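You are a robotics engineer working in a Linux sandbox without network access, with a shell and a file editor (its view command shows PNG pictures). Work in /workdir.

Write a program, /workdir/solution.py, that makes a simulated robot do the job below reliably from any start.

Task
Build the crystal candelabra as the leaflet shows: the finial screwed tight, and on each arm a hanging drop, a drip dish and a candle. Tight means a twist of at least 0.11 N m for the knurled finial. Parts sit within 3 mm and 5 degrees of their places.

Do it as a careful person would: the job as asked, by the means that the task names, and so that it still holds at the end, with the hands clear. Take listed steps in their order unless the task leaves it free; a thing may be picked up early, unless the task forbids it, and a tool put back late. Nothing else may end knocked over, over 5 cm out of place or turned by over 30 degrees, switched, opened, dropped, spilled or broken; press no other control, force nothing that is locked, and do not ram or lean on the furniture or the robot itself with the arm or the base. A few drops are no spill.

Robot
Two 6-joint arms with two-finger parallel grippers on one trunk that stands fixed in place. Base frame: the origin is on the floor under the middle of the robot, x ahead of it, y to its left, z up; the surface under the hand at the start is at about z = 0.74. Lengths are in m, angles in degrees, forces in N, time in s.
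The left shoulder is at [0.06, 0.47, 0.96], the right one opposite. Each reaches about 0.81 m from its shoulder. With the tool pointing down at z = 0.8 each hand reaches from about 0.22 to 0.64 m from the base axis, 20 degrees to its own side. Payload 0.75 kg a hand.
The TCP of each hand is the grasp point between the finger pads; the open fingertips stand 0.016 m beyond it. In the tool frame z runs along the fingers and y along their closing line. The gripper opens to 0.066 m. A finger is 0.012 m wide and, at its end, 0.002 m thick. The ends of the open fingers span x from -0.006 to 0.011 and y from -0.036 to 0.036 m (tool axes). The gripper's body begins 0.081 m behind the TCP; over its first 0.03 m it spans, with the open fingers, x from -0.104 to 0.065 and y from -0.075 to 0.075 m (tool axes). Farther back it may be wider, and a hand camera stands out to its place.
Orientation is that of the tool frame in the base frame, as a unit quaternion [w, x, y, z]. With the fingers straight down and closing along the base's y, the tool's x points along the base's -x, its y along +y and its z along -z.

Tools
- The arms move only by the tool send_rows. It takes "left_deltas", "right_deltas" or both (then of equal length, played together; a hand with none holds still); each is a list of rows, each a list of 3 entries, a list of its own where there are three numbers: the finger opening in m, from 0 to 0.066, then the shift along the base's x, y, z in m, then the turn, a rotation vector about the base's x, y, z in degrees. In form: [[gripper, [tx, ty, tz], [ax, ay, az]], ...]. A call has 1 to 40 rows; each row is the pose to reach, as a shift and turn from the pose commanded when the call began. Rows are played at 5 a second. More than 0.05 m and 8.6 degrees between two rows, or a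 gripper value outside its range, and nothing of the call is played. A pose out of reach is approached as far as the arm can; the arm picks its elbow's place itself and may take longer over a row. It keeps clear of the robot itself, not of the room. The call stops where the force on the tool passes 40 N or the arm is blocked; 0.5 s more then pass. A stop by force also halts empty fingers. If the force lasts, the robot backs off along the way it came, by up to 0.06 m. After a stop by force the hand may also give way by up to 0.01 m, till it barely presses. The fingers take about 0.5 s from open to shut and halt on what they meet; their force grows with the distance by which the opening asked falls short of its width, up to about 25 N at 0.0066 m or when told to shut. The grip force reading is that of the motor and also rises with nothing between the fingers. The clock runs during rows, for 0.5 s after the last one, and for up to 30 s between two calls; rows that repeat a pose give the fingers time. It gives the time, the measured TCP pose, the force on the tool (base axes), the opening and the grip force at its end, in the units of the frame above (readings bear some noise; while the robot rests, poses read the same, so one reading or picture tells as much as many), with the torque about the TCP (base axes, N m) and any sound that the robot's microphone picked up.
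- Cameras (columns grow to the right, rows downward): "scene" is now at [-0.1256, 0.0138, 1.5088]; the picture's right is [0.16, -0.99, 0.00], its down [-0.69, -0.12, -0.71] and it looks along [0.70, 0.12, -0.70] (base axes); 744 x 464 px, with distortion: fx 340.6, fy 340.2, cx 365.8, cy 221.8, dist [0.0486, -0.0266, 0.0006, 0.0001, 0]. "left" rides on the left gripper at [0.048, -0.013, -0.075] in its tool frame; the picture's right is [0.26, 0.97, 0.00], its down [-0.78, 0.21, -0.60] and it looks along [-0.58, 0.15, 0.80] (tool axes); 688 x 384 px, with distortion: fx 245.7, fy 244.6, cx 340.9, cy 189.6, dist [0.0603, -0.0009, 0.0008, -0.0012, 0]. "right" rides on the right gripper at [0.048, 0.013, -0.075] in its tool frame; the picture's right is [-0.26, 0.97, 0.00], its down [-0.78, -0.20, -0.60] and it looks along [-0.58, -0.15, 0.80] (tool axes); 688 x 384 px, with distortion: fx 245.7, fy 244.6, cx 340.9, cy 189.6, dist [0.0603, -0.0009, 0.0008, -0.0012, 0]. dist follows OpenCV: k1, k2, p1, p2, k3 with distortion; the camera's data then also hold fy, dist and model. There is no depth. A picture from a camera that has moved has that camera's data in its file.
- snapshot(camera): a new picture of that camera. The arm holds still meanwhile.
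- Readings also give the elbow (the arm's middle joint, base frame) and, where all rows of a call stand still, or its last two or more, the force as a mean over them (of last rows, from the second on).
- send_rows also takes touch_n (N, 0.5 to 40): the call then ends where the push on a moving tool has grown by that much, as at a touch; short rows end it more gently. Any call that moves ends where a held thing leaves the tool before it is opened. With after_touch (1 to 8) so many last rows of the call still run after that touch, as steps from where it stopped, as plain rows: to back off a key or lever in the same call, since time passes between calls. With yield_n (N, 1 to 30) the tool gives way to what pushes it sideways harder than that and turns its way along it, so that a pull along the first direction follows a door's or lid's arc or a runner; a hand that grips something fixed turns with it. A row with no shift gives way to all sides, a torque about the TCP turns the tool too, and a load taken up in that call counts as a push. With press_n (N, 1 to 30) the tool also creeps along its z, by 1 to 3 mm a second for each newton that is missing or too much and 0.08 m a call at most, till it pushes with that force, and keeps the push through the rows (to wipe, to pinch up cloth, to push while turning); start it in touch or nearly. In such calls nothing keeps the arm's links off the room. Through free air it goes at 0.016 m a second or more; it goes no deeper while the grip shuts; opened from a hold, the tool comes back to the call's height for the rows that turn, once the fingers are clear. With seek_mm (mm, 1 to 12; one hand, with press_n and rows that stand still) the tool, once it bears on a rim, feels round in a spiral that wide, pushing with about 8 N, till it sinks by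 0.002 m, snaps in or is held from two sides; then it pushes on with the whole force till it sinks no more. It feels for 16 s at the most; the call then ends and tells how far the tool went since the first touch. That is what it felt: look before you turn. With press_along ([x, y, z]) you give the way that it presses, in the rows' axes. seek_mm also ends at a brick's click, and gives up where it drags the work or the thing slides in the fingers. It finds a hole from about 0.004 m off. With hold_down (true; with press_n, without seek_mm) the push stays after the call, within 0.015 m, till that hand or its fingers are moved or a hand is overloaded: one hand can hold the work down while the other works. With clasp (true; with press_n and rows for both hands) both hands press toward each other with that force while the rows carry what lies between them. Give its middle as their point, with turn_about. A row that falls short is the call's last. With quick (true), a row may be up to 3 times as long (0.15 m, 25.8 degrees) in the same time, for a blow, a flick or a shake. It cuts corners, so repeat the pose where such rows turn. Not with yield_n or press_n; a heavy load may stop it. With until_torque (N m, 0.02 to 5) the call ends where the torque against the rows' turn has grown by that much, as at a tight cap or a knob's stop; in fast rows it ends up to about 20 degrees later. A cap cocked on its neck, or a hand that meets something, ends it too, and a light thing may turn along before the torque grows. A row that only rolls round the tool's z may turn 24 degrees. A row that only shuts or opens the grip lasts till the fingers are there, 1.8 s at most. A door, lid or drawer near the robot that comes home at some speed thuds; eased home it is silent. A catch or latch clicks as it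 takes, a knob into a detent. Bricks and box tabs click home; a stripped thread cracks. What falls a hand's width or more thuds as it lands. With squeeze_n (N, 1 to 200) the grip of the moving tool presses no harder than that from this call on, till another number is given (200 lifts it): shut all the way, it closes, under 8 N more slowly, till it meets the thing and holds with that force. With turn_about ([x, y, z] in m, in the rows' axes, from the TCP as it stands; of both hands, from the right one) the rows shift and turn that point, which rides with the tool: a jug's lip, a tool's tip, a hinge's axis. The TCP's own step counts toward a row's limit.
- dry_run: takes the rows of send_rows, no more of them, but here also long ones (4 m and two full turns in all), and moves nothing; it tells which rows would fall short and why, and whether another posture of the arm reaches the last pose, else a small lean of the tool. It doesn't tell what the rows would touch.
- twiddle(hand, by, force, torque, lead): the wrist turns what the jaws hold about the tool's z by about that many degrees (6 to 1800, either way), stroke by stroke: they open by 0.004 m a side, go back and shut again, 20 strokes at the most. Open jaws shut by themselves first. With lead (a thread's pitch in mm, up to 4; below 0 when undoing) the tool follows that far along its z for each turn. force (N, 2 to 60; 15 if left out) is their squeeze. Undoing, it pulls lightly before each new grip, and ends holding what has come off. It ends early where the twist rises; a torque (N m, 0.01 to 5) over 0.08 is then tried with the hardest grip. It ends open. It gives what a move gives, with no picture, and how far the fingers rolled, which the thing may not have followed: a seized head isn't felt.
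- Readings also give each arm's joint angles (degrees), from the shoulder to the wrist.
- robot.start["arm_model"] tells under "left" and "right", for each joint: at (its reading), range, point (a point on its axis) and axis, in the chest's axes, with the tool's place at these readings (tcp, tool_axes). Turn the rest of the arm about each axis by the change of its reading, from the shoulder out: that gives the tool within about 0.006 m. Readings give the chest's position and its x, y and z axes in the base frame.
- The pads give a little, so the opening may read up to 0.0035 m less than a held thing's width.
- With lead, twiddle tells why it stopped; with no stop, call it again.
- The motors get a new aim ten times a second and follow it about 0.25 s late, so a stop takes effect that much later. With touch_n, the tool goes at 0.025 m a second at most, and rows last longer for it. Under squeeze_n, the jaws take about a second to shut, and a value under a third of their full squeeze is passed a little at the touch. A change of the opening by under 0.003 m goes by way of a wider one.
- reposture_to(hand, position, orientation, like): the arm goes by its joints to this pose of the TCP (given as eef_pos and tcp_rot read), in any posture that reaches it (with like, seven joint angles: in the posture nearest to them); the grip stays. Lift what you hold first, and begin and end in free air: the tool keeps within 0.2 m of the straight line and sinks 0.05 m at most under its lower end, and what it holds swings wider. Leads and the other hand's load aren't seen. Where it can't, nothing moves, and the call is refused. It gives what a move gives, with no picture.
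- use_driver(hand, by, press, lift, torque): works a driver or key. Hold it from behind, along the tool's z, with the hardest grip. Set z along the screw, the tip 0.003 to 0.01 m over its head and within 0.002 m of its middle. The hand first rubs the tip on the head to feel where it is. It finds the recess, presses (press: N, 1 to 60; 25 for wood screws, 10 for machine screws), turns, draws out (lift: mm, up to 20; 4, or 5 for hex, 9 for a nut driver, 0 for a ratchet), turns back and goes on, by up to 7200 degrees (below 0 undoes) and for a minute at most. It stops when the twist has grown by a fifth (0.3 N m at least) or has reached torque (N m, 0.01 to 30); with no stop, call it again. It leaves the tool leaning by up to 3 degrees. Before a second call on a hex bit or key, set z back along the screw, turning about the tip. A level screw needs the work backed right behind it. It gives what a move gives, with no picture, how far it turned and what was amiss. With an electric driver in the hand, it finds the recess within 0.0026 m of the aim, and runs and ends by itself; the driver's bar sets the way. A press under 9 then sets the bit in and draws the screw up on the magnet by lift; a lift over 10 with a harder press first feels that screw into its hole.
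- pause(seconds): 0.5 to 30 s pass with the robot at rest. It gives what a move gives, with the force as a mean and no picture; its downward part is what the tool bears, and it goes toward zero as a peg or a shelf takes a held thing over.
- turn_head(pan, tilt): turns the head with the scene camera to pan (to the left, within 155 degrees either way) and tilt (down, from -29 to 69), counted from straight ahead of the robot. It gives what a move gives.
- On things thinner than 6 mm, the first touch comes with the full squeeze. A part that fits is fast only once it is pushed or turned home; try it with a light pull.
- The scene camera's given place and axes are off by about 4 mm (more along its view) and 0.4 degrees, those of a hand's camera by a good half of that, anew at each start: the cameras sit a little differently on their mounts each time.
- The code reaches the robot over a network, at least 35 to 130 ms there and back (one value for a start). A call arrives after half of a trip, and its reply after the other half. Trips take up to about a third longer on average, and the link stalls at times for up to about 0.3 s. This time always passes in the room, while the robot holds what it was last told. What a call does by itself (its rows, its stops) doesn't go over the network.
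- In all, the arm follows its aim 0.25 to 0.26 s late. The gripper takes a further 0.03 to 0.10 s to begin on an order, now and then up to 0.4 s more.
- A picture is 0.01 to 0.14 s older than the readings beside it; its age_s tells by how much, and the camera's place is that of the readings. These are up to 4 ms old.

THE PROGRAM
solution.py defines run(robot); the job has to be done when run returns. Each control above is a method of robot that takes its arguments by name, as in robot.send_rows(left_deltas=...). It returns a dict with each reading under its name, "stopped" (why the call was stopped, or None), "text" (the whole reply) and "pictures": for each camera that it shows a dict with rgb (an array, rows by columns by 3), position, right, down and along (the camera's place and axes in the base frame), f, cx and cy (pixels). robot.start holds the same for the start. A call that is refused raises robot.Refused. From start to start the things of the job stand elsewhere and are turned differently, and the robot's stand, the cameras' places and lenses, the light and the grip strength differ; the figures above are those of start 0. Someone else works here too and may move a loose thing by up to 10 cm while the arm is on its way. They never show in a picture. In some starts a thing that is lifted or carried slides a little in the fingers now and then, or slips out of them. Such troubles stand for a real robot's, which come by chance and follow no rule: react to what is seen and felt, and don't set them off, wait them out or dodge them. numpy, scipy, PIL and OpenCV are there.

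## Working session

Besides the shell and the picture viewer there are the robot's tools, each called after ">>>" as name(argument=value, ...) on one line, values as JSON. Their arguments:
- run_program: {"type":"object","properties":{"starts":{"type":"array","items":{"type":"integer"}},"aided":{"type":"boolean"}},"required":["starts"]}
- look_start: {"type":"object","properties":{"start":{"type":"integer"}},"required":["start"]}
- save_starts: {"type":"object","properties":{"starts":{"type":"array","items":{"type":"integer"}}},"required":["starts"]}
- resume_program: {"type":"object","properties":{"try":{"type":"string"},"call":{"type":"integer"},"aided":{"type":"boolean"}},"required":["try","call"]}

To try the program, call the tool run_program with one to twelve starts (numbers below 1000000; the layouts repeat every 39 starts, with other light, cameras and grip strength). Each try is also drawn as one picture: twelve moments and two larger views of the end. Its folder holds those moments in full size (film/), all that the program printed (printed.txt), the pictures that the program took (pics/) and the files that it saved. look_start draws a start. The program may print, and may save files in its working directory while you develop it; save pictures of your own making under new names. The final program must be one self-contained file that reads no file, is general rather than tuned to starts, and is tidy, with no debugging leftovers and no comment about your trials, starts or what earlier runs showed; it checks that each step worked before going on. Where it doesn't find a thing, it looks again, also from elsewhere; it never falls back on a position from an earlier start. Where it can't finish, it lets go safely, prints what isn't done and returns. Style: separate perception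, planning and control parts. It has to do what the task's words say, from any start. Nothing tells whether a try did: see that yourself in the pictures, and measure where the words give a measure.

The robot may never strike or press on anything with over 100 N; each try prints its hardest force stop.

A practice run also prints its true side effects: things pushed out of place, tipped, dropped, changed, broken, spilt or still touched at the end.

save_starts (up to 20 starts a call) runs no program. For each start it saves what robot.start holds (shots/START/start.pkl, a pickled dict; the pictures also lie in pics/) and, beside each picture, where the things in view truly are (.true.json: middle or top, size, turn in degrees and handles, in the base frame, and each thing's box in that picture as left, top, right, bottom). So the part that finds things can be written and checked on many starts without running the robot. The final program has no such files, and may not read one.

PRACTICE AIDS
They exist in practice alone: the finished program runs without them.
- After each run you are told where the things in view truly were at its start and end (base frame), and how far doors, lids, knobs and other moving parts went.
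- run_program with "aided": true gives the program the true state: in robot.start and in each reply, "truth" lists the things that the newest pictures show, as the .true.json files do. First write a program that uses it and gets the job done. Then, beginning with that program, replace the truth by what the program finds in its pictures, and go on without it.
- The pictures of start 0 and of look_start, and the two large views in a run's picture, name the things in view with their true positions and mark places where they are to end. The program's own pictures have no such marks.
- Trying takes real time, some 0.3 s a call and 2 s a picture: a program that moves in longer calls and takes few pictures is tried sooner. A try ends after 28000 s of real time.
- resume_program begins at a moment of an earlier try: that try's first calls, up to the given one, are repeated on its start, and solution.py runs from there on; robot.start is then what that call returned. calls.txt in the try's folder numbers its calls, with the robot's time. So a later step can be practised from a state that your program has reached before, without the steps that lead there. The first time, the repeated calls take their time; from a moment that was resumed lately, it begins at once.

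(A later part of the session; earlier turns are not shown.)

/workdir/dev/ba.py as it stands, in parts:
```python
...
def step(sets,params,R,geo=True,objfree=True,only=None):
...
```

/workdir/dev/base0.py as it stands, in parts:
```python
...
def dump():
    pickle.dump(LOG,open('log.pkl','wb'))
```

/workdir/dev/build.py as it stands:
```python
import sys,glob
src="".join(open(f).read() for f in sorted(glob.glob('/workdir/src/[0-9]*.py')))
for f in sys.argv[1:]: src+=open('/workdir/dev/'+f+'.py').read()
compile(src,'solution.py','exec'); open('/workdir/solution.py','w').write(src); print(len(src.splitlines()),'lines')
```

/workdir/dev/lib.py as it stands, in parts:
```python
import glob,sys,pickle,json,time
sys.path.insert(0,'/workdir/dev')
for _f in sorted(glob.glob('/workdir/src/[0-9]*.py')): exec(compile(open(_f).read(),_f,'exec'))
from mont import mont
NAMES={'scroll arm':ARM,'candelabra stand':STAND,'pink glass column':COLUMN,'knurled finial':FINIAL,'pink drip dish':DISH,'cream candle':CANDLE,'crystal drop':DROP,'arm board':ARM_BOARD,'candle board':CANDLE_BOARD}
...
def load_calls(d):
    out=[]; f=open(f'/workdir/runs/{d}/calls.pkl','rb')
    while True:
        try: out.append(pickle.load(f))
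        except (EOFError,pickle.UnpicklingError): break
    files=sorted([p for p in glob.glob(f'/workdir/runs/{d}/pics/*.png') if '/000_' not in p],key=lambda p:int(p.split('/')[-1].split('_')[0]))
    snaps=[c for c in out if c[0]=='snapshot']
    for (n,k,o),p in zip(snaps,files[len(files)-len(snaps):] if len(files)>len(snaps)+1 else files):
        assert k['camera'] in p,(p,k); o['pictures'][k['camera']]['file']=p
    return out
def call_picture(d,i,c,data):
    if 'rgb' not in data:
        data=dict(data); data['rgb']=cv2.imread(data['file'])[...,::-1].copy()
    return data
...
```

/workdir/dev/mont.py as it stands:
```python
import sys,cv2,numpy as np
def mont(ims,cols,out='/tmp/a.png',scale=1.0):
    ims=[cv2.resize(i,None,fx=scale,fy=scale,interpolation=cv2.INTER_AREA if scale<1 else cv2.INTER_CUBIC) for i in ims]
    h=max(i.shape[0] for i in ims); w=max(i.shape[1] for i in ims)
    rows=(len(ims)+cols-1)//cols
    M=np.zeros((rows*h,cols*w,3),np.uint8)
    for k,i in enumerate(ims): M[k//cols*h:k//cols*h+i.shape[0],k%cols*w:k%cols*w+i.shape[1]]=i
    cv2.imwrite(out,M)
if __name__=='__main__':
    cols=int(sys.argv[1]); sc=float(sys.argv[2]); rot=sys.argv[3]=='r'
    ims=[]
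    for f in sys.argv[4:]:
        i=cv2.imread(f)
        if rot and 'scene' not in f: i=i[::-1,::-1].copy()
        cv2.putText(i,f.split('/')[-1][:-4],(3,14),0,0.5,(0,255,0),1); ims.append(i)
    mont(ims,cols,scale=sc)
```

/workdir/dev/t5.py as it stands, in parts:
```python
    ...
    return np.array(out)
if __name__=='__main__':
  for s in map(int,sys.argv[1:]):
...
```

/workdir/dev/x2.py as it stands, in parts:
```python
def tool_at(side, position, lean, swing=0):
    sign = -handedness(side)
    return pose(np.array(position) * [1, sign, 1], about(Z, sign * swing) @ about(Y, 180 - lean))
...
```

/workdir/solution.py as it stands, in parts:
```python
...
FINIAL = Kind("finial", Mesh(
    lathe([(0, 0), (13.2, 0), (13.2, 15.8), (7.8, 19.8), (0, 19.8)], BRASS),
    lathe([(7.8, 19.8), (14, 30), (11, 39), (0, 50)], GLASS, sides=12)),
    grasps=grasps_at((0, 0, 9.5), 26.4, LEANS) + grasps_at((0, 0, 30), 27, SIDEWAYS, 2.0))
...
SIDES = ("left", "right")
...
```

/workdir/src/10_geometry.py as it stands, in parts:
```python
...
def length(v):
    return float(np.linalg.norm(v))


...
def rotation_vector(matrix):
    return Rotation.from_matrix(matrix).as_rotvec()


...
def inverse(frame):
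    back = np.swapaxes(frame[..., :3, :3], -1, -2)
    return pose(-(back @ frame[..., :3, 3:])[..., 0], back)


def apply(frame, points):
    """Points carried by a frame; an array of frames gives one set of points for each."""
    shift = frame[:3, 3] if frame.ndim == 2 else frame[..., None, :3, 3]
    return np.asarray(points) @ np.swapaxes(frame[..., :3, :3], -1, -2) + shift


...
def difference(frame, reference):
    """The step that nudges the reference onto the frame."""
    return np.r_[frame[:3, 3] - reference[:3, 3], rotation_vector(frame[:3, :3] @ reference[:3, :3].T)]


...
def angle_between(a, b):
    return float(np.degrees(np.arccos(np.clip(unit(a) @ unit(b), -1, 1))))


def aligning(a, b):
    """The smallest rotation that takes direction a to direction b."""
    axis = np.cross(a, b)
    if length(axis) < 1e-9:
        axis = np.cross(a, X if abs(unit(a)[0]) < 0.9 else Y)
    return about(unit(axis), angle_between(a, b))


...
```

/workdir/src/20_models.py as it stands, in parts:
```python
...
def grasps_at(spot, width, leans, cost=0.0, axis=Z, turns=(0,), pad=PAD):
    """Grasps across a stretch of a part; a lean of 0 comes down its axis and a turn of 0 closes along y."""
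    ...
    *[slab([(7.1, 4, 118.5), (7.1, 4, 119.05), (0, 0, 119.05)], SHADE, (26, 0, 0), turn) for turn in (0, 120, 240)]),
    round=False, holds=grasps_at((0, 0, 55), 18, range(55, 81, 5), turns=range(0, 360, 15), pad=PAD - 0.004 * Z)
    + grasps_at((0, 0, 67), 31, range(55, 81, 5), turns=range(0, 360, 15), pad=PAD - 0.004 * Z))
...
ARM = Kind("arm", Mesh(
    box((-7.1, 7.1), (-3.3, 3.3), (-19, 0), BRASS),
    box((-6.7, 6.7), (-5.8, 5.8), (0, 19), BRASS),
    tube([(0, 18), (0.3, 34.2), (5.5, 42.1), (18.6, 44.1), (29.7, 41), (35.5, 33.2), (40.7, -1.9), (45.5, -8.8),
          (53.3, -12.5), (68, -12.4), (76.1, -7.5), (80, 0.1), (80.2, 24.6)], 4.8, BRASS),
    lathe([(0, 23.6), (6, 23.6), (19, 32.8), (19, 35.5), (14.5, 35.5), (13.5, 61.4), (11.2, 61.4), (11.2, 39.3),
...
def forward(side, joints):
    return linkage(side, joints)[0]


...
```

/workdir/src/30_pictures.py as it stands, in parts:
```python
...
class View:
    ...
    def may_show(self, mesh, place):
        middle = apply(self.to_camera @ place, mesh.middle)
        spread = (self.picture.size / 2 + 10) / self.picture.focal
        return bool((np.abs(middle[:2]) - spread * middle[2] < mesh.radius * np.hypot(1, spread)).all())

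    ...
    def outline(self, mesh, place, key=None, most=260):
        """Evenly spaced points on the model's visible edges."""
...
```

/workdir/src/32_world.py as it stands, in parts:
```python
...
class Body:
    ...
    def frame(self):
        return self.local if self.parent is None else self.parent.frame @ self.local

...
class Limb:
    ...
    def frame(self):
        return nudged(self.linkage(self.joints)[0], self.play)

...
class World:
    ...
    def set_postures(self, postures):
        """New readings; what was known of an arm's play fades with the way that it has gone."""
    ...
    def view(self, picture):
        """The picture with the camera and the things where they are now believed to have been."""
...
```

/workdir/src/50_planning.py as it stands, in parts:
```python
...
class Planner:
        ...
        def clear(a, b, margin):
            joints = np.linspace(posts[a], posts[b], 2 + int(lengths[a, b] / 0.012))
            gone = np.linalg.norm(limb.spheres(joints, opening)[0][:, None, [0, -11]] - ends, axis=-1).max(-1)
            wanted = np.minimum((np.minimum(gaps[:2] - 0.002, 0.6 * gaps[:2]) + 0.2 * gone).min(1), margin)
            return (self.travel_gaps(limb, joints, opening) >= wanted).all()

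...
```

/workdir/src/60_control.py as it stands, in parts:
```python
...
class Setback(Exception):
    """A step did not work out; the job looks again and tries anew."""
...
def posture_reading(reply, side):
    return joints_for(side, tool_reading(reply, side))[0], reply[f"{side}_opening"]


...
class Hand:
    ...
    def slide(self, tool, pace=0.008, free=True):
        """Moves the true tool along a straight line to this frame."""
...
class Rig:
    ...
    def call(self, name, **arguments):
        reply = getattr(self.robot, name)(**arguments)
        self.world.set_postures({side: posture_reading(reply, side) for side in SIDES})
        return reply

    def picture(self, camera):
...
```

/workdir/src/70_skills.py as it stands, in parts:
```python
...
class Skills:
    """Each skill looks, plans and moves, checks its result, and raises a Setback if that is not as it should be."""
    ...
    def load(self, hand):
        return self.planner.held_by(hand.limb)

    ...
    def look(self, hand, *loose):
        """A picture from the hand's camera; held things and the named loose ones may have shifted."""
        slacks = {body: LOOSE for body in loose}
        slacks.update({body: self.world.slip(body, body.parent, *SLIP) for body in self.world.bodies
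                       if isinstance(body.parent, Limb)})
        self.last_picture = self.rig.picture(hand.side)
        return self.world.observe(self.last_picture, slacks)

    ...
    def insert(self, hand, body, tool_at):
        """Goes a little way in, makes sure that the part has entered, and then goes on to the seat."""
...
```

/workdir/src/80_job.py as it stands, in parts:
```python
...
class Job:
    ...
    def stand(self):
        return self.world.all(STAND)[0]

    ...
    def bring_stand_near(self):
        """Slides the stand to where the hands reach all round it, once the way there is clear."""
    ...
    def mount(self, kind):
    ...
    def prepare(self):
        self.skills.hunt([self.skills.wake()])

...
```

```bash
cd /workdir && cat > dev/tail.py <<'E'


# ---- development only ----
import pickle, time, traceback, sys, io, os, functools
_LOG = open("log.txt", "w") if "OFFLINE" not in globals() else sys.stdout
np.set_printoptions(precision=1, suppress=True, linewidth=200)
def LOG(*a):
    print(f"[{REC.count if REC else 0}]", *a, file=_LOG, flush=True)
REC = None
class Rec:
    def __init__(s, r, count=0):
        s._r = r; s.start = r.start; s.Refused = r.Refused; s.count = count; s.file = open("calls.pkl", "wb"); s.last = r.start
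        pickle.dump(("start", {"count": count}, r.start), s.file); s.truth = {}
    def __getattr__(s, n):
        def f(**k):
            s.count += 1
            try: out = getattr(s._r, n)(**k)
            except s.Refused as e:
                LOG("REFUSED", n, e); pickle.dump((n, k, str(e)), s.file); raise
            slim = dict(out); slim["pictures"] = {c: {a: b for a, b in d.items() if a != "rgb"} for c, d in (out.get("pictures") or {}).items()}
            pickle.dump((n, k, slim), s.file); s.file.flush()
            if n != "snapshot": s.last = out
            if out.get("truth"): s.truth = out["truth"]
            if out.get("stopped"): LOG("stopped:", out["stopped"])
            for line in out.get("text", "").splitlines():
                if "sound" in line.lower() or "heard" in line.lower(): LOG("SOUND", line[:200])
            return out
        return f
class _P(pickle.Pickler):
    def persistent_id(s, o):
        if o is REC: return "REC"
        if isinstance(o, Picture): return "None"
        if isinstance(o, (Kind, type)):
            for n, v in globals().items():
                if v is o and (isinstance(o, Kind) or o.__module__ == __name__) and n[0].isupper(): return n
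class _U(pickle.Unpickler):
    def persistent_load(s, n): return globals().get(n)
def mm(v): return (np.asarray(v) * 1e3).round(1).tolist()
def short(b): return f"{b.kind.name.replace('candle board', 'CB').replace('arm board', 'AB')[:4]}{b.slots.start // 6}"
def brief(a):
    if isinstance(a, Hand): return a.side
    if isinstance(a, Body): return short(a)
    if isinstance(a, Kind): return a.name
    if isinstance(a, Choice): return f"<{a.limb.side} c{a.cost:.1f} w{a.grasp.width*1e3:.0f} lean{angle_between(a.grasp.frame[:3, 2], -Z):.0f} tool{angle_between(a.tool[:3, 2], -Z):.0f} at{a.tool[:3, 3].round(3).tolist()}>"
    if isinstance(a, list) and a and isinstance(a[0], Body): return str([short(b) for b in a])
    return ""
def traced(cls, *names):
    for n in names:
        def w(self, *a, _f=getattr(cls, n), _n=n, **k):
            LOG(">", _n, *[brief(x) for x in a], f"cpu{time.process_time():.0f}"); return _f(self, *a, **k)
        setattr(cls, n, w)
def after(cls, n):
    def deco(g):
        f = getattr(cls, n)
        def w(self, *a, **k):
            out = f(self, *a, **k); g(self, out, *a); return out
        setattr(cls, n, w)
    return deco
traced(Skills, "take", "close_in", "put", "insert", "screw", "pass_on", "slide_stand", "set_down", "hunt", "release")
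_FITS = []
@after(World, "measure")
def _(w, out, view, body, *a):
    fit, sound = out
    if fit is not None and (sound or fit.points > 25):
        _FITS.append(f"{'' if sound else '!'}{short(body)}:{fit.support*100:.0f}" + (f"/c{fit.colour*100:.0f}/s{fit.surprise:.0f}/n{fit.points}" if not sound else f"({length(fit.step[:3])*1e3:.1f},{np.degrees(length(fit.step[3:])):.0f})" if length(fit.step[:3]) > 0.001 or isinstance(body.parent, Limb) else ""))
@after(World, "observe")
def _(w, out, picture, *a):
    LOG("  look", picture.camera, *_FITS); _FITS.clear()
    if "HOOK" in globals(): HOOK(w, picture)
@after(Search, "accept")
def _(s, out, kind, fit):
    LOG("  found", short(s.world.bodies[-1]), apply(fit.frame, kind.mesh.middle).round(3).tolist(), f"tilt{angle_between(fit.frame[:3, 2], Z):.0f} s{fit.support:.2f} c{fit.colour:.2f} n{fit.points}")
@after(Hand, "slide")
def _(h, out, tool, *a):
    e = difference(h.limb.frame, tool); LOG("  slide err", mm(e[:3]), f"{np.degrees(length(e[3:])):.1f}deg F", REC.last.get(h.side + "_wrist_force"))
@after(Hand, "haul")
def _(h, out, shift):
    LOG("  haul", mm(shift), "lag", mm(difference(forward(h.side, h.command), forward(h.side, h.limb.joints))[:3]), "at", mm(h.limb.frame[:3, 3]), "F", REC.last.get(h.side + "_wrist_force"), "open", mm(h.limb.opening))
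@after(Hand, "grip")
def _(h, out, opening):
    LOG("  grip", mm(opening), "->", mm(h.limb.opening), REC.last.get(h.side + "_grasp_force"))
@after(Planner, "stand_goal")
def _(p, out, stand):
    LOG("stand at", mm(stand.frame[:2, 3]), "goal", None if out is None else mm(out[:2, 3]))
_seated = Skills.seated
def _s(body, seat):
    e = inverse(seat.frame) @ body.frame
    LOG("  seated?", short(body), mm(e[:3, 3]), "tilt", np.degrees(rotation_vector(aligning(Z, e[:3, 2]) if body.kind.round else e[:3, :3])).round(1).tolist(), "misses", body.misses); return _seated(body, seat)
Skills.seated = staticmethod(_s)
_init = Setback.__init__
def _i(s, *a): LOG("SETBACK", *a); _init(s, *a)
Setback.__init__ = _i
def print(*a, _p=print, **k):
    if "file" in k: _p(*a, **k)
_stock = Job.take_stock
def _t(job):
    if "OFFLINE" not in globals():
        os.makedirs("ck", exist_ok=True); _P(open(f"ck/{REC.count}.pkl", "wb")).dump(job); LOG("checkpoint")
    _stock(job)
Job.take_stock = _t
RESUME, UNTIL = None, None
def steps(job):
    if not job.seats: job.bring_stand_near()
    for kind in PARTS:
        if kind is UNTIL: break
        job.mount(kind)
def run(robot):
    global REC
    REC = Rec(robot, RESUME[1] if RESUME else 0)
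    job = None
    try:
        if RESUME: job = _U(open(f"/workdir/runs/{RESUME[0]}/ck/{RESUME[1]}.pkl", "rb")).load()
        else:
            job = Job(REC); job.prepare(); _t(job)
        steps(job)
        end = "ok"
    except Exception as e:
        LOG(traceback.format_exc()); end = repr(e)[:100]
    LOG("END", end, f"cpu{time.process_time():.0f}"); sys.stdout.write(end + "\n")
E
cat > dev/x3.py <<'E'
UNTIL = FINIAL
E
cat > dev/replay.py <<'E'
"""python dev/replay.py RUN FROM(checkpoint or 0) TO [picture call numbers] : replays recorded replies offline"""
import sys,os; sys.path.insert(0,'/workdir/dev')
OFFLINE=True
from lib import load_calls,call_picture,mont,NAMES
import glob
for _f in sorted(glob.glob('/workdir/src/[0-9]*.py'))+['/workdir/dev/tail.py']: exec(compile(open(_f).read(),_f,'exec'))
class Done(BaseException): pass
class Fake:
    class Refused(Exception): pass
    def __init__(s,d,count,stop):
        s.C=load_calls(d); s.base=s.C[0][1].get('count',0); s.start=s.C[0][2]; s.count=count; s.stop=stop; s.last=s.start; s.truth={}
    def __getattr__(s,n):
        def f(**k):
            while True:
                s.count+=1
                if s.count>s.stop or s.count-s.base>=len(s.C): raise Done()
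                name,args,o=s.C[s.count-s.base]
                if name==n: break
                if name=='snapshot': s.count-=1; return s.last
                if n=='snapshot': s.last=o; s.job.skills.world.set_postures({x:posture_reading(o,x) for x in SIDES})
            if n=='snapshot':
                c=args['camera']; o=dict(o); o['pictures']={k['camera']:call_picture(None,0,c,o['pictures'][c])}
            else: s.last=o
            return o
        return f
def overlay(view,bodies,scale=2):
    im=cv2.resize(view.picture.rgb[...,::-1],None,fx=scale,fy=scale,interpolation=cv2.INTER_CUBIC)
    for b in bodies:
        if view.may_show(b.kind.mesh,b.frame):
            for u in view.outline(b.kind.mesh,b.frame,b,300).pixels: cv2.circle(im,tuple(int(a) for a in ((u+0.5)*scale-0.5)*4),int(2*scale),(0,0,255) if b.misses else (0,160,0),-1,cv2.LINE_AA,2)
    im=im[::-1,::-1].copy() if view.picture.camera!='scene' else im
    cv2.putText(im,str(REC.count),(5,40),0,1.4,(255,0,0),3); return im
IMS=[]; WANT=[]
def HOOK(w,p):
    if REC.count in WANT or WANT==[0]: IMS.append(overlay(w.view(p),w.bodies))
def replay(d,start,stop):
    global REC
    REC=Fake(d,start,stop)
    try:
        if start: REC.job=job=_U(open(f'/workdir/runs/{d}/ck/{start}.pkl','rb')).load()
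        else: REC.job=job=Job(REC); job.prepare()
        steps(job)
    except Done: pass
    return job
if __name__=='__main__':
    WANT=[int(a) for a in sys.argv[4:]]
    job=replay(sys.argv[1],int(sys.argv[2]),int(sys.argv[3]))
    if IMS: mont(IMS[-12:],1 if len(IMS)<2 else 2 if len(IMS)<7 else 3,scale=1 if len(IMS)<2 else 0.6 if len(IMS)<7 else 0.42)
E
python dev/build.py tail x3
```

```text
2334 lines
```

>>> run_program(starts=[2,4], aided=true)

```text
start 2: the program ran to its end; ended at 121 s after 49 calls; force stops 0; side effects: none; picture: runs/014_start2/film.png
truly, at the start (base frame, m): candelabra stand middle [0.366, 0.2, 0.857], turned -113.0 degrees; scroll arm middle [0.293, 0.43, 0.804], turned -85.0 degrees; crystal drop middle [0.282, -0.012, 0.794], turned -88.0 degrees; pink drip dish middle [0.536, 0.242, 0.747], turned -108.0 degrees; cream candle middle [0.492, -0.002, 0.815], turned -88.0 degrees; scroll arm middle [0.393, 0.439, 0.804], turned -85.0 degrees; crystal drop middle [0.287, -0.091, 0.794], turned -88.0 degrees; pink drip dish middle [0.451, -0.265, 0.747], turned 177.0 degrees; cream candle middle [0.496, -0.082, 0.815], turned -88.0 degrees; scroll arm middle [0.492, 0.449, 0.804], turned -85.0 degrees; crystal drop middle [0.29, -0.171, 0.794], turned -88.0 degrees; pink drip dish middle [0.574, -0.147, 0.755], turned -23.0 degrees; cream candle middle [0.499, -0.162, 0.815], turned -88.0 degrees; pink glass column middle [0.472, 0.668, 0.792], turned -175.0 degrees; knurled finial middle [0.347, 0.713, 0.765], turned 72.0 degrees; candle board middle [0.396, -0.086, 0.764], turned -88.0 degrees
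truly, at the end (base frame, m): candelabra stand middle [0.366, 0.2, 0.857], turned -113.0 degrees; scroll arm middle [0.293, 0.43, 0.804], turned -85.0 degrees; crystal drop middle [0.282, -0.012, 0.794], turned -88.0 degrees; pink drip dish middle [0.536, 0.242, 0.747], turned -108.0 degrees; cream candle middle [0.492, -0.002, 0.815], turned -88.0 degrees; scroll arm middle [0.393, 0.439, 0.804], turned -85.0 degrees; crystal drop middle [0.287, -0.091, 0.794], turned -88.0 degrees; pink drip dish middle [0.451, -0.265, 0.747], turned 177.0 degrees; cream candle middle [0.496, -0.082, 0.815], turned -88.0 degrees; scroll arm middle [0.492, 0.449, 0.804], turned -85.0 degrees; crystal drop middle [0.29, -0.171, 0.794], turned -88.0 degrees; pink drip dish middle [0.574, -0.147, 0.755], turned -23.0 degrees; cream candle middle [0.499, -0.162, 0.815], turned -88.0 degrees; pink glass column middle [0.367, 0.199, 0.91], turned 131.0 degrees; knurled finial middle [0.347, 0.713, 0.765], turned 72.0 degrees; candle board middle [0.396, -0.086, 0.764], turned -88.0 degrees
ok

start 4: the program ran to its end; ended at 120 s after 48 calls; force stops 0; side effects: none; picture: runs/014_start4/film.png
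truly, at the start (base frame, m): candelabra stand middle [0.486, 0.093, 0.857], turned 103.0 degrees; scroll arm middle [0.371, 0.404, 0.77], turned -118.0 degrees; crystal drop middle [0.301, -0.184, 0.794], turned -90.0 degrees; pink drip dish middle [0.412, -0.054, 0.747], turned -165.0 degrees; cream candle middle [0.511, -0.183, 0.815], turned -90.0 degrees; scroll arm middle [0.418, 0.33, 0.804], turned -92.0 degrees; crystal drop middle [0.302, -0.264, 0.794], turned -90.0 degrees; pink drip dish middle [0.404, -0.188, 0.761], turned -173.0 degrees; cream candle middle [0.511, -0.263, 0.815], turned -90.0 degrees; scroll arm middle [0.518, 0.327, 0.804], turned -92.0 degrees; crystal drop middle [0.302, -0.344, 0.794], turned -90.0 degrees; pink drip dish middle [0.354, -0.432, 0.747], turned -180.0 degrees; cream candle middle [0.511, -0.343, 0.815], turned -90.0 degrees; pink glass column middle [0.324, 0.54, 0.792], turned 14.0 degrees; knurled finial middle [0.571, 0.469, 0.779], turned -35.0 degrees; candle board middle [0.411, -0.263, 0.764], turned -90.0 degrees
truly, at the end (base frame, m): candelabra stand middle [0.486, 0.093, 0.857], turned 103.0 degrees; scroll arm middle [0.371, 0.404, 0.77], turned -118.0 degrees; crystal drop middle [0.301, -0.184, 0.794], turned -90.0 degrees; pink drip dish middle [0.412, -0.054, 0.747], turned -165.0 degrees; cream candle middle [0.511, -0.183, 0.815], turned -90.0 degrees; scroll arm middle [0.418, 0.33, 0.804], turned -92.0 degrees; crystal drop middle [0.302, -0.264, 0.794], turned -90.0 degrees; pink drip dish middle [0.404, -0.188, 0.761], turned -173.0 degrees; cream candle middle [0.511, -0.263, 0.815], turned -90.0 degrees; scroll arm middle [0.518, 0.327, 0.804], turned -92.0 degrees; crystal drop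 middle [0.302, -0.344, 0.794], turned -90.0 degrees; pink drip dish middle [0.354, -0.432, 0.747], turned -180.0 degrees; cream candle middle [0.511, -0.343, 0.815], turned -90.0 degrees; pink glass column middle [0.324, 0.54, 0.792], turned 14.0 degrees; knurled finial middle [0.571, 0.469, 0.779], turned -35.0 degrees; leaflet middle [0.749, 0.124, 0.873], turned -87.0 degrees
Setback('no arm finds a free way there')
```

```bash
cd /workdir && cut -c1-200 runs/014_start2/log.txt; echo; cut -c1-200 runs/014_start4/log.txt | sed -n '10,60p'; head -5 runs/014_start2/calls.txt; tail -2 runs/014_start2/calls.txt
```

```text
[6]   look scene stan10:89(1.8,1) CB8:94(2.5,0) AB9:72(6.3,0)
[6] > hunt  cpu3
[8]   look left AB9:92(14.6,5)
[11]   look left AB9:89(3.6,1)
[13]   look left stan10:88(1.4,0) AB9:91(1.8,0)
[15]   look left AB9:77(1.2,0)
[18]   look right CB8:83(4.8,2)
[20]   look right CB8:85(2.0,0)
[23]   look right !stan10:87/c0/s1/n63 CB8:80(3.4,0)
[25]   look right stan10:68 CB8:96
[25]   found arm11 [0.296, 0.43, 0.806] tilt3 s0.89 c0.91 n456
[25]   found arm12 [0.396, 0.439, 0.806] tilt4 s0.83 c0.90 n632
[25]   found arm13 [0.495, 0.448, 0.806] tilt4 s0.83 c0.90 n673
[25]   found drop14 [0.283, -0.013, 0.795] tilt0 s0.76 c0.87 n70
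[25]   found drop15 [0.287, -0.093, 0.794] tilt1 s0.86 c0.96 n70
[25]   found drop16 [0.29, -0.173, 0.794] tilt1 s0.81 c0.87 n79
[25]   found cand17 [0.494, -0.005, 0.815] tilt0 s0.95 c1.00 n114
[25]   found cand18 [0.496, -0.084, 0.815] tilt0 s0.90 c1.00 n310
[25]   found cand19 [0.499, -0.164, 0.815] tilt0 s0.90 c1.00 n269
[25]   found colu20 [0.476, 0.668, 0.793] tilt0 s0.88 c0.96 n286
[25]   found dish21 [0.45, -0.268, 0.748] tilt1 s0.78 c0.90 n627
[25]   found dish22 [0.538, 0.24, 0.748] tilt1 s0.88 c0.88 n209
[25]   found dish23 [0.579, -0.149, 0.76] tilt42 s0.74 c0.86 n97
[25]   found fini24 [0.351, 0.713, 0.767] tilt2 s0.90 c0.94 n90
[25] checkpoint
[25] stand at [367.9, 199.3] goal None
[25] checkpoint
[25] > take ['colu20']  cpu14
[28] > close_in left colu20 <left c0.8 w33 lean30 tool30 at[0.476, 0.667, 0.814]> cpu14
[29]   look left fini24:93(2.1,1) colu20:82(2.4,0)
[30]   slide err [-0.2, -1.9, -1.8] 0.4deg F [-1.2, -0.7, -0.4]
[31]   look left fini24:74 colu20:92
[32]   slide err [-0.1, 0.0, -0.4] 0.0deg F [-3.6, -0.4, 0.0]
[33]   grip 0.0 -> 33.2 33.2
[34]   slide err [-1.8, -0.2, -2.4] 0.3deg F [-3.6, 0.4, -3.8]
[35]   look left fini24:91 colu20:92(0.5,0)
[35] checkpoint
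[35] > put left <left c0.6 w35 lean30 tool30 at[0.367, 0.199, 0.931]> cpu15
[37]   look left AB9:78 arm11:81(2.0,0) arm12:85(1.5,0) colu20:86(0.1,0)
[38]   slide err [-0.7, 0.3, -0.5] 0.3deg F [-5.5, 9.3, -6.4]
[39]   look left AB9:77 arm11:86 arm12:82 colu20:88(0.0,0)
[40]   slide err [-0.0, -1.1, -0.6] 0.1deg F [3.8, -7.1, 2.9]
[41]   slide err [-0.9, 0.2, -2.7] 0.4deg F [4.3, -6.0, 0.9]
[42]   slide err [-0.9, 0.3, -0.2] 0.2deg F [3.8, -6.1, 0.7]
[43]   slide err [-0.5, -0.2, -0.0] 0.1deg F [0.9, -3.2, 1.4]
[43] > insert left colu20  cpu16
[44]   slide err [-0.4, -0.1, 0.6] 0.1deg F [0.2, -1.7, -0.2]
[45]   slide err [-0.0, -0.9, 4.4] 0.7deg F [0.8, -6.2, 6.8]
[45] > release left stan10 cpu16
[47]   grip 51.2 -> 51.2 0.0
[48]   slide err [0.3, -1.4, 0.8] 0.4deg F [-1.2, 1.5, -2.5]
[49]   look left stan10:97 AB9:74 arm11:82 arm12:78 colu20:91
[49]   seated? colu20 [0.3, -1.3, 0.6] tilt [0.4, -0.1, 0.0] misses 0
[49] END ok cpu16

[25]   look right CB8:87(1.4,0)
[25]   found arm11 [0.42, 0.334, 0.806] tilt3 s0.77 c0.85 n662
[25]   found arm12 [0.52, 0.332, 0.806] tilt3 s0.85 c0.84 n595
[25]   found drop13 [0.303, -0.184, 0.794] tilt1 s0.76 c0.76 n140
[25]   found drop14 [0.305, -0.264, 0.794] tilt1 s0.88 c0.70 n142
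[25]   found drop15 [0.305, -0.343, 0.794] tilt2 s0.89 c0.89 n160
[25]   found cand16 [0.514, -0.182, 0.815] tilt0 s0.98 c1.00 n172
[25]   found cand17 [0.515, -0.262, 0.815] tilt0 s0.95 c1.00 n229
[25]   found cand18 [0.515, -0.342, 0.815] tilt0 s0.94 c1.00 n326
[25]   found arm19 [0.373, 0.408, 0.771] tilt84 s0.84 c0.93 n829
[25]   found colu20 [0.325, 0.544, 0.792] tilt0 s0.78 c0.99 n422
[25]   found dish21 [0.414, -0.053, 0.747] tilt1 s0.89 c0.93 n273
[25]   found dish22 [0.357, -0.432, 0.748] tilt0 s0.78 c0.91 n557
[25]   found dish23 [0.407, -0.187, 0.762] tilt1 s0.76 c0.92 n507
[25]   found fini24 [0.572, 0.473, 0.78] tilt5 s0.87 c0.95 n60
[25] checkpoint
[25] stand at [488.8, 96.0] goal [353.8, 96.0]
[25] checkpoint
[25] > slide_stand stan10  cpu23
[26] > close_in right stan10 <right c3.0 w18 lean70 tool70 at[0.488, 0.094, 0.8]> cpu23
[27]   look right AB9:89(6.0,0) arm11:88 arm12:82(1.5,0) stan10:82(2.6,2)
[28]   slide err [1.2, -1.4, -0.5] 0.1deg F [1.5, 0.5, -0.4]
[29]   look right AB9:79(1.4,0) arm11:82 arm12:82 arm19:85(2.2,1) stan10:70(1.5,1)
[30]   slide err [-1.7, -0.4, -2.1] 0.3deg F [-5.2, -5.6, 1.2]
[31]   slide err [0.4, -0.4, 0.0] 0.2deg F [-4.2, -4.7, 1.0]
[32]   grip 0.0 -> 27.3 22.0
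[32] SETBACK the fingers missed the stand
[34]   grip 36.0 -> 36.5 0.0
[35]   slide err [-1.6, -0.4, -3.5] 0.3deg F [-0.5, 0.2, -1.7]
[35] checkpoint
[35] > slide_stand stan10  cpu24
[36] > close_in right stan10 <right c4.9 w18 lean70 tool71 at[0.488, 0.094, 0.801]> cpu24
[37]   look right AB9:88 arm11:85 arm12:80 stan10:83
[38]   slide err [-0.3, 0.1, -1.3] 0.2deg F [1.2, 0.9, -2.3]
[39]   look right AB9:87(1.1,0) arm11:81 arm12:88 arm19:85 stan10:73
[40]   slide err [-1.1, -0.7, 0.5] 0.3deg F [-5.5, -5.7, 1.6]
[41]   slide err [0.7, 0.8, -0.6] 0.3deg F [0.5, 1.0, -1.0]
[42]   slide err [1.0, 1.0, 0.4] 0.3deg F [3.9, 2.9, -2.6]
[43]   slide err [0.7, 1.4, 2.6] 0.3deg F [1.1, 1.8, -1.5]
[44]   slide err [-0.7, -1.1, -2.3] 0.3deg F [-3.2, -4.6, 0.1]
[45]   grip 0.0 -> 25.4 22.0
[45] SETBACK the fingers missed the stand
[47]   grip 36.0 -> 36.4 0.1
[48]   slide err [0.5, -0.3, 4.2] 0.5deg F [-2.5, -2.0, -0.6]
[48] checkpoint
[48] > slide_stand stan10  cpu25
[48] SETBACK no arm finds a free way there
[48] checkpoint
[48] > slide_stand stan10  cpu25
[48] SETBACK no arm finds a free way there
[48] checkpoint
1 2.9 s send_rows
2 4.5 s reposture_to
3 7.3 s send_rows
4 9.5 s reposture_to
5 10.7 s turn_head
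48 120.5 s send_rows
49 120.7 s snapshot
```

```bash
cd /workdir && python - <<'E'
p='src/20_models.py'; s=open(p).read()
s=s.replace("grasps_at((0, 0, 55), 18, range(55, 81, 5)","grasps_at((0, 0, 55), 27, range(55, 81, 5)")
open(p,'w').write(s)
E
cat > dev/x3.py <<'E'
UNTIL = ARM
def truth_of(name): return [(t["centre"], t["yaw"], t["tilt"]) for t in REC.truth if name in t["name"]]
def screw(self, hand, body, seat, tool_at):
    for z in (0.008, 0.002):
        hand.slide(tool_at((0, 0, z)), 0.003, free=False)
    self.look(hand); LOG("finial", mm((inverse(seat.frame) @ body.frame)[:3, 3]), truth_of("finial"))
    for k in range(8):
        reply = self.rig.call("twiddle", hand=hand.side, by=360, lead=2, torque=0.15)
        LOG(reply["text"][:600] if k == 0 else reply["text"].splitlines()[0][:300], "joints", hand.limb.joints, "tool", mm((inverse(seat.frame) @ hand.limb.frame)[:3, 3]), mm(hand.limb.opening))
        self.look(hand); LOG("finial", mm((inverse(seat.frame) @ body.frame)[:3, 3]), truth_of("finial"))
    raise RuntimeError("done")
Skills.screw = screw
E
python dev/build.py tail x3
```

```text
2345 lines
```

>>> run_program(starts=[2,4], aided=true)

```text
start 2: the program ran to its end; ended at 462 s after 88 calls; force stops 0; side effects: none; picture: runs/015_start2/film.png
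truly, at the start (base frame, m): candelabra stand middle [0.366, 0.2, 0.857], turned -113.0 degrees; scroll arm middle [0.293, 0.43, 0.804], turned -85.0 degrees; crystal drop middle [0.282, -0.012, 0.794], turned -88.0 degrees; pink drip dish middle [0.536, 0.242, 0.747], turned -108.0 degrees; cream candle middle [0.492, -0.002, 0.815], turned -88.0 degrees; scroll arm middle [0.393, 0.439, 0.804], turned -85.0 degrees; crystal drop middle [0.287, -0.091, 0.794], turned -88.0 degrees; pink drip dish middle [0.451, -0.265, 0.747], turned 177.0 degrees; cream candle middle [0.496, -0.082, 0.815], turned -88.0 degrees; scroll arm middle [0.492, 0.449, 0.804], turned -85.0 degrees; crystal drop middle [0.29, -0.171, 0.794], turned -88.0 degrees; pink drip dish middle [0.574, -0.147, 0.755], turned -23.0 degrees; cream candle middle [0.499, -0.162, 0.815], turned -88.0 degrees; pink glass column middle [0.472, 0.668, 0.792], turned -175.0 degrees; knurled finial middle [0.347, 0.713, 0.765], turned 72.0 degrees; candle board middle [0.396, -0.086, 0.764], turned -88.0 degrees
truly, at the end (base frame, m): candelabra stand middle [0.366, 0.2, 0.857], turned -113.0 degrees; scroll arm middle [0.293, 0.43, 0.804], turned -85.0 degrees; crystal drop middle [0.282, -0.012, 0.794], turned -88.0 degrees; pink drip dish middle [0.536, 0.242, 0.747], turned -108.0 degrees; cream candle middle [0.492, -0.002, 0.815], turned -88.0 degrees; scroll arm middle [0.393, 0.439, 0.804], turned -85.0 degrees; crystal drop middle [0.287, -0.091, 0.794], turned -88.0 degrees; pink drip dish middle [0.451, -0.265, 0.747], turned 177.0 degrees; cream candle middle [0.496, -0.082, 0.815], turned -88.0 degrees; scroll arm middle [0.492, 0.449, 0.804], turned -85.0 degrees; crystal drop middle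 [0.29, -0.171, 0.794], turned -88.0 degrees; pink drip dish middle [0.574, -0.147, 0.755], turned -23.0 degrees; cream candle middle [0.499, -0.162, 0.815], turned -88.0 degrees; pink glass column middle [0.367, 0.2, 0.91], turned 174.0 degrees; knurled finial middle [0.366, 0.2, 0.988], turned -176.0 degrees; leaflet middle [0.69, 0.236, 0.873], turned -90.0 degrees
RuntimeError('done')

start 4: the program ran to its end; ended at 350 s after 115 calls; force stops 0; side effects: none; picture: runs/015_start4/film.png
truly, at the start (base frame, m): candelabra stand middle [0.486, 0.093, 0.857], turned 103.0 degrees; scroll arm middle [0.371, 0.404, 0.77], turned -118.0 degrees; crystal drop middle [0.301, -0.184, 0.794], turned -90.0 degrees; pink drip dish middle [0.412, -0.054, 0.747], turned -165.0 degrees; cream candle middle [0.511, -0.183, 0.815], turned -90.0 degrees; scroll arm middle [0.418, 0.33, 0.804], turned -92.0 degrees; crystal drop middle [0.302, -0.264, 0.794], turned -90.0 degrees; pink drip dish middle [0.404, -0.188, 0.761], turned -173.0 degrees; cream candle middle [0.511, -0.263, 0.815], turned -90.0 degrees; scroll arm middle [0.518, 0.327, 0.804], turned -92.0 degrees; crystal drop middle [0.302, -0.344, 0.794], turned -90.0 degrees; pink drip dish middle [0.354, -0.432, 0.747], turned -180.0 degrees; cream candle middle [0.511, -0.343, 0.815], turned -90.0 degrees; pink glass column middle [0.324, 0.54, 0.792], turned 14.0 degrees; knurled finial middle [0.571, 0.469, 0.779], turned -35.0 degrees; candle board middle [0.411, -0.263, 0.764], turned -90.0 degrees
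truly, at the end (base frame, m): candelabra stand middle [0.366, 0.082, 0.857], turned 104.0 degrees; scroll arm middle [0.371, 0.404, 0.77], turned -118.0 degrees; crystal drop middle [0.301, -0.184, 0.794], turned -90.0 degrees; pink drip dish middle [0.412, -0.054, 0.747], turned -165.0 degrees; cream candle middle [0.511, -0.183, 0.815], turned -90.0 degrees; scroll arm middle [0.418, 0.33, 0.804], turned -92.0 degrees; crystal drop middle [0.302, -0.264, 0.794], turned -90.0 degrees; pink drip dish middle [0.404, -0.188, 0.761], turned -173.0 degrees; cream candle middle [0.511, -0.263, 0.815], turned -90.0 degrees; scroll arm middle [0.518, 0.327, 0.804], turned -92.0 degrees; crystal drop middle [0.302, -0.344, 0.794], turned -90.0 degrees; pink drip dish middle [0.354, -0.432, 0.747], turned -180.0 degrees; cream candle middle [0.511, -0.343, 0.815], turned -90.0 degrees; pink glass column middle [0.366, 0.082, 0.91], turned -54.0 degrees; knurled finial middle [0.366, 0.082, 0.993], turned -116.0 degrees; arm board middle [0.42, 0.367, 0.764], turned -92.0 degrees
RuntimeError('done')
```

```bash
cd /workdir && sed -n '/> put left.*at.0.3[67].*0.9[6-9]/,$p' runs/015_start2/log.txt | cut -c1-420 | grep -v "^  File\|^    \|^left_\|^right_" | head -50; echo; sed -n '/> slide_stand/,/> take/p' runs/015_start4/log.txt | cut -c1-200; sed -n '/> put left.*at.0.3[67].*0.9[6-9]/,$p' runs/015_start4/log.txt | cut -c1-330 | grep -v "^  File\|^    \|^left_\|^right_\|  look" | head -40
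```

```text
[57] > put left <left c0.2 w29 lean1 tool1 at[0.367, 0.198, 0.98]> cpu18
[59]   look left stan10:82 colu20:90(1.5,2) AB9:98 arm12:85 arm11:64 fini24:61(1.4,2)
[60]   slide err [-0.2, -1.2, 0.6] 0.4deg F [5.3, -5.1, 2.1]
[61]   look left stan10:86 colu20:85 AB9:92 arm12:94 arm11:63 dish23:63 fini24:73(1.0,1)
[62]   slide err [-0.4, -0.9, 0.5] 0.1deg F [1.5, -1.1, -1.2]
[63]   slide err [0.4, 0.7, -0.5] 0.1deg F [-2.1, 3.3, -3.6]
[64]   slide err [0.4, 0.1, 0.0] 0.2deg F [-4.1, 4.4, -4.5]
[65]   slide err [-0.1, -0.3, 0.4] 0.1deg F [-5.7, 5.4, -5.0]
[66]   look left stan10:84 colu20:89 AB9:96 arm12:79 arm11:75 dish23:61 fini24:54(1.4,1)
[67]   slide err [-0.2, 1.2, 0.1] 0.2deg F [1.1, 1.3, -2.1]
[68]   slide err [-0.9, -0.1, 1.0] 0.2deg F [-4.4, 3.2, -3.5]
[69]   slide err [-0.3, -0.1, 0.9] 0.2deg F [-0.1, 2.5, -4.1]
[70]   slide err [-0.2, -0.4, 3.4] 0.1deg F [2.4, -1.2, 5.8]
[71]   slide err [-0.8, -0.5, 6.6] 0.4deg F [4.4, -4.2, 13.8]
[72]   look left stan10:85 colu20:73 AB9:96 arm12:86 arm11:80 dish23:62 fini24:71(1.4,4)
[72] finial [-0.2, 0.1, 7.3] [([0.366, 0.2, 0.996], -174.0, 0)]
[73] time: 192.7
[74]   look left stan10:91 colu20:88 AB9:71 CB8:99 arm13:88 cand17:95(1.1,0) dish23:77 fini24:52(1.8,2)
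[74] finial [1.3, -0.3, 5.1] [([0.366, 0.2, 0.994], -164.0, 0)]
[75] time: 222.1 joints [ 42.1   9.9  92.3  -2.6  77.1 -16.8] tool [-1.6, -0.2, 21.0] 41.3
[76]   look left stan10:90 colu20:80 AB9:70 CB8:97 arm13:84 cand17:93 dish23:77 fini24:58(0.4,2)
[76] finial [1.1, -0.1, 4.2] [([0.366, 0.2, 0.993], -163.0, 0)]
[77] time: 299.6 joints [  42.3   11.2   93.5   -3.3   74.9 -121.3] tool [0.7, -0.2, 5.2] 66.3
[78]   look left stan10:86 colu20:93 AB9:72 CB8:78 arm11:88 cand17:95(1.3,2) cand18:89(1.4,0) fini24:52(10.1,7)
[78] finial [-1.3, -2.2, -3.2] [([0.366, 0.2, 0.992], -159.0, 0)]
[79] time: 369.3 joints [  42.7   11.3   93.9   -3.7   74.6 -120. ] tool [-0.5, -2.0, 2.6] 57.2
[80]   look left stan10:89 colu20:71(1.3,1) AB9:72 CB8:78 arm11:100 cand17:94(1.3,0) cand18:95 fini24:79(2.3,7)
[80] finial [-4.8, -4.3, -7.3] [([0.366, 0.2, 0.991], -145.0, 0)]
[81] time: 398.5 joints [  42.5   11.6   94.    -3.7   74.4 -119. ] tool [0.8, -0.6, 0.2] 38.1
[82]   look left stan10:76 colu20:78 AB9:75 CB8:79 arm11:96 cand17:91 cand18:92 fini24:78(2.5,2)
[82] finial [-4.9, -4.3, -7.6] [([0.366, 0.2, 0.989], -147.0, 0)]
[83] time: 426.2 joints [  42.5   11.7   94.2   -3.5   73.9 -118.3] tool [0.4, -1.7, -2.0] 37.1
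[84]   look left stan10:84 colu20:75 AB9:73 CB8:79 arm11:92 cand17:97 cand18:90(1.0,0) fini24:71(1.0,3)
[84] finial [-5.2, -4.2, -9.3] [([0.366, 0.2, 0.988], -145.0, 0)]
[85] stopped: the twist at the wrist rose to the torque asked for
[85] time: 449.2 joints [42.5 11.6 94.4 -3.7 73.5 27.6] tool [1.1, -0.5, -2.7] 37.1
[86]   look left stan10:85 colu20:68 AB9:67 CB8:84 arm12:78 arm13:83 !dish23:0/c0/s0/n33 fini24:71(5.6,6)
[86] finial [6.7, 0.1, -6.5] [([0.366, 0.2, 0.988], -175.0, 0)]
[87] stopped: the twist at the wrist rose to the torque asked for
[87] time: 462.2 joints [42.5 11.6 94.4 -3.7 73.5 23.3] tool [1.6, -0.1, -2.5] 36.0
[88]   look left stan10:92 colu20:73 AB9:70 CB8:81 arm12:76 arm13:84 fini24:72(0.6,1)
[88] finial [6.8, -0.1, -6.4] [([0.366, 0.2, 0.988], -176.0, 0)]
[88] Traceback (most recent call last):
RuntimeError: done

[88] END RuntimeError('done') cpu22

[25] > slide_stand stan10  cpu23
[27] > close_in left stan10 <left c2.4 w27 lean65 tool65 at[0.489, 0.098, 0.8]> cpu23
[28]   look left dish21:96(3.2,2) CB8:86(2.7,0) stan10:79(1.8,1)
[29]   slide err [-1.4, -1.5, 0.1] 0.4deg F [-2.7, 1.1, -0.1]
[30]   look left dish21:86(1.8,1) CB8:90(1.5,0) cand16:57 stan10:74(1.8,4)
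[31]   slide err [-0.2, -0.4, -0.6] 0.3deg F [0.1, 0.0, 0.5]
[32]   grip 0.0 -> 26.3 21.5
[33]   haul [-29.9, -2.6, -0.0] lag [-11.5, -13.1, 17.8] at [474.9, 104.8, 797.9] F [25.0, -7.4, -8.2] open 25.4
[34]   haul [-29.7, -4.2, -0.0] lag [-14.5, -16.7, 19.0] at [448.6, 104.0, 797.5] F [24.5, -4.1, -6.1] open 25.4
[35]   haul [-29.5, -5.2, -0.0] lag [-14.3, -15.4, 19.5] at [419.2, 97.4, 797.7] F [22.8, -3.8, -6.9] open 25.5
[36]   haul [-29.7, -4.4, -0.0] lag [-13.6, -14.3, 20.4] at [389.0, 91.9, 797.5] F [20.6, -4.3, -8.5] open 25.5
[37]   haul [-20.4, -2.1, -0.0] lag [-12.9, -13.7, 20.8] at [368.2, 89.2, 797.5] F [20.5, -4.4, -10.7] open 25.5
[40]   grip 45.0 -> 45.2 0.1
[41]   slide err [0.4, -0.5, -3.3] 0.3deg F [2.0, -0.5, -4.5]
[44]   look scene stan10:96(1.4,6) CB8:94(1.2,0) AB9:83(1.1,0) drop13:88(1.1,0) drop14:83(1.1,1) arm11:91 drop15:89 arm19:85(2.2,0) cand16:94 dish21:87(1.8,0) dish23:86 cand17:100 arm12:87(1.4,0) cand
[44]   look scene stan10:96(1.3,0) CB8:94 AB9:83(1.0,0) drop13:89 drop14:79 arm11:91 drop15:89 arm19:85(1.8,0) cand16:94 dish21:84(1.3,0) dish23:86 cand17:100 arm12:87 cand18:94 colu20:86 dish22:95(2.
[44] checkpoint
[44] > take ['colu20']  cpu25
[83] > put left <left c0.3 w29 lean3 tool3 at[0.369, 0.087, 0.978]> cpu31
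[87]   slide err [0.4, 0.7, -1.3] 0.3deg F [2.9, -4.8, -0.3]
[89]   slide err [0.8, 0.2, 0.0] 0.1deg F [-3.8, 3.9, -4.3]
[90]   slide err [0.6, 0.6, -0.3] 0.2deg F [-5.3, 6.5, -6.1]
[91]   slide err [0.3, 0.2, 0.0] 0.1deg F [3.4, -3.5, -2.0]
[92]   slide err [0.0, 0.1, 0.2] 0.3deg F [-5.1, 6.3, -6.5]
[94]   slide err [1.3, -0.6, -0.3] 0.3deg F [4.4, -5.1, -0.1]
[95]   slide err [0.3, -1.0, 0.2] 0.1deg F [2.8, -3.8, -0.5]
[96]   slide err [-0.4, 0.0, 0.4] 0.1deg F [-3.8, 3.5, -4.4]
[97]   slide err [0.5, 0.3, 0.1] 0.2deg F [-3.7, 7.1, -6.6]
[98]   slide err [1.1, 0.4, 3.3] 0.4deg F [9.0, -10.4, 9.6]
[99] finial [0.1, 1.3, 5.5] [([0.366, 0.082, 0.996], 138.0, 0)]
[100] time: 261.1
[101] finial [0.9, 0.2, 6.2] [([0.366, 0.082, 0.994], 133.0, 0)]
[102] stopped: the force on the tool changed by as much as was asked; the commanded pose is now the measured one
[102] time: 333.6 joints [  51.1   26.7   58.1    2.9   93.6 -154.6] tool [-0.8, 2.5, 63.5] 65.3
[103] finial [1.4, 1.5, 21.9] [([0.366, 0.082, 0.993], -116.0, 0)]
[104] stopped: the grip shut on nothing
[104] time: 336.9 joints [  51.3   25.9   58.1    3.    93.6 -154.6] tool [-2.3, 0.7, 70.6] 0.0
[105] finial [1.4, 1.4, 11.6] [([0.366, 0.082, 0.993], -116.0, 0)]
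[106] stopped: the jaws are shut, and hold nothing
[106] time: 339.4 joints [  51.2   25.9   58.     3.1   93.6 -154.7] tool [-2.1, 0.7, 71.2] 0.0
[107] finial [1.7, 1.6, 12.5] [([0.366, 0.082, 0.993], -116.0, 0)]
[108] stopped: the jaws are shut, and hold nothing
[108] time: 341.9 joints [  51.2   26.    57.8    3.1   93.8 -154.7] tool [-1.7, 0.5, 71.7] 0.0
[109] finial [2.0, 1.6, 12.9] [([0.366, 0.082, 0.993], -116.0, 0)]
[110] stopped: the jaws are shut, and hold nothing
[110] time: 344.5 joints [  51.2   26.    57.8    3.    93.7 -154.6] tool [-1.7, 0.5, 72.0] 0.0
[111] finial [2.1, 1.6, 13.2] [([0.366, 0.082, 0.993], -116.0, 0)]
[112] stopped: the jaws are shut, and hold nothing
[112] time: 347.0 joints [  51.2   26.    57.7    3.    93.8 -154.6] tool [-1.5, 0.4, 72.1] 0.0
[113] finial [2.0, 1.6, 12.9] [([0.366, 0.082, 0.993], -116.0, 0)]
[114] stopped: the jaws are shut, and hold nothing
[114] time: 349.5 joints [  51.2   26.    57.7    3.    93.8 -154.6] tool [-1.6, 0.4, 72.2] 0.0
[115] finial [1.9, 1.5, 12.9] [([0.366, 0.082, 0.993], -116.0, 0)]
[115] Traceback (most recent call last):
RuntimeError: done

[115] END RuntimeError('done') cpu35
```

```bash
cd /workdir && python - <<'E'
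import sys; sys.path.insert(0,'/workdir/dev')
from lib import *
for d in ('015_start2','015_start4'):
    C=load_calls(d)
    for i,(n,k,o) in enumerate(C):
        if n=='twiddle' and (d[-1]=='2' or i<104):
            print(d,i,[l for l in o['text'].splitlines() if not l.startswith(('left_','right_','chest','head','time'))], set(o)-set(C[1][2]), o['left_torque'], o['left_wrist_force'])
E
ls runs/015_start2/pics | tail -12; ls runs/015_start2/film
```

```text
015_start2 73 ['fingers rolled: 360.0', 'strokes: 4'] {'strokes', 'fingers rolled', 'right_mean force', 'left_mean force'} [0.18, 0.28, 0.06] [4.8, -3.8, 2.7]
015_start2 75 ['fingers rolled: 360.0', 'strokes: 4'] {'strokes', 'fingers rolled', 'right_mean force', 'left_mean force'} [0.12, 0.23, 0.04] [0.5, -0.9, 1.6]
015_start2 77 ['fingers rolled: 360.0', 'strokes: 6'] {'strokes', 'fingers rolled', 'right_mean force', 'left_mean force'} [0.19, 0.32, 0.06] [2.1, -1.8, 4.0]
015_start2 79 ['fingers rolled: 360.0', 'strokes: 7'] {'strokes', 'fingers rolled', 'right_mean force', 'left_mean force'} [0.1, 0.0, 0.0] [1.0, -0.1, 0.6]
015_start2 81 ['fingers rolled: 360.0', 'strokes: 3'] {'strokes', 'fingers rolled', 'right_mean force', 'left_mean force'} [-0.27, -0.17, 0.06] [-3.5, 4.1, -3.0]
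015_start2 83 ['fingers rolled: 360.0', 'strokes: 3'] {'strokes', 'fingers rolled', 'right_mean force', 'left_mean force'} [0.19, 0.28, 0.03] [3.8, -2.8, 3.4]
015_start2 85 ['fingers rolled: 13.0', 'strokes: 2', 'stopped: the twist at the wrist rose to the torque asked for'] {'strokes', 'fingers rolled', 'right_mean force', 'left_mean force'} [-0.07, -0.18, -0.07] [-1.7, -0.2, -1.0]
015_start2 87 ['fingers rolled: 0.0', 'strokes: 2', 'stopped: the twist at the wrist rose to the torque asked for'] {'strokes', 'fingers rolled', 'right_mean force', 'left_mean force'} [0.17, 0.28, 0.0] [4.8, -3.6, 2.2]
015_start4 100 ['fingers rolled: 360.0', 'strokes: 4'] {'strokes', 'fingers rolled', 'right_mean force', 'left_mean force'} [-0.16, -0.24, 0.04] [-10.6, 12.7, -5.8]
015_start4 102 ['stopped: the force on the tool changed by as much as was asked; the commanded pose is now the measured one', 'fingers rolled: 249.0', 'strokes: 5'] {'strokes', 'fingers rolled'} [-0.23, -0.13, 0.02] [-6.6, 7.5, -6.2]
098_left.json
098_left.png
101_left.json
101_left.png
104_left.json
104_left.png
107_left.json
107_left.png
110_left.json
110_left.png
112_left.json
112_left.png
00_0s.png
01_11s.png
02_32s.png
03_52s.png
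04_75s.png
05_99s.png
06_117s.png
07_146s.png
08_193s.png
09_300s.png
10_426s.png
11_462s.png
```

```bash
cd /workdir && python dev/mont.py 3 0.9 r $(ls runs/015_start2/pics/*left.png | tail -11 | head -9)
```

```text
(no output)
```

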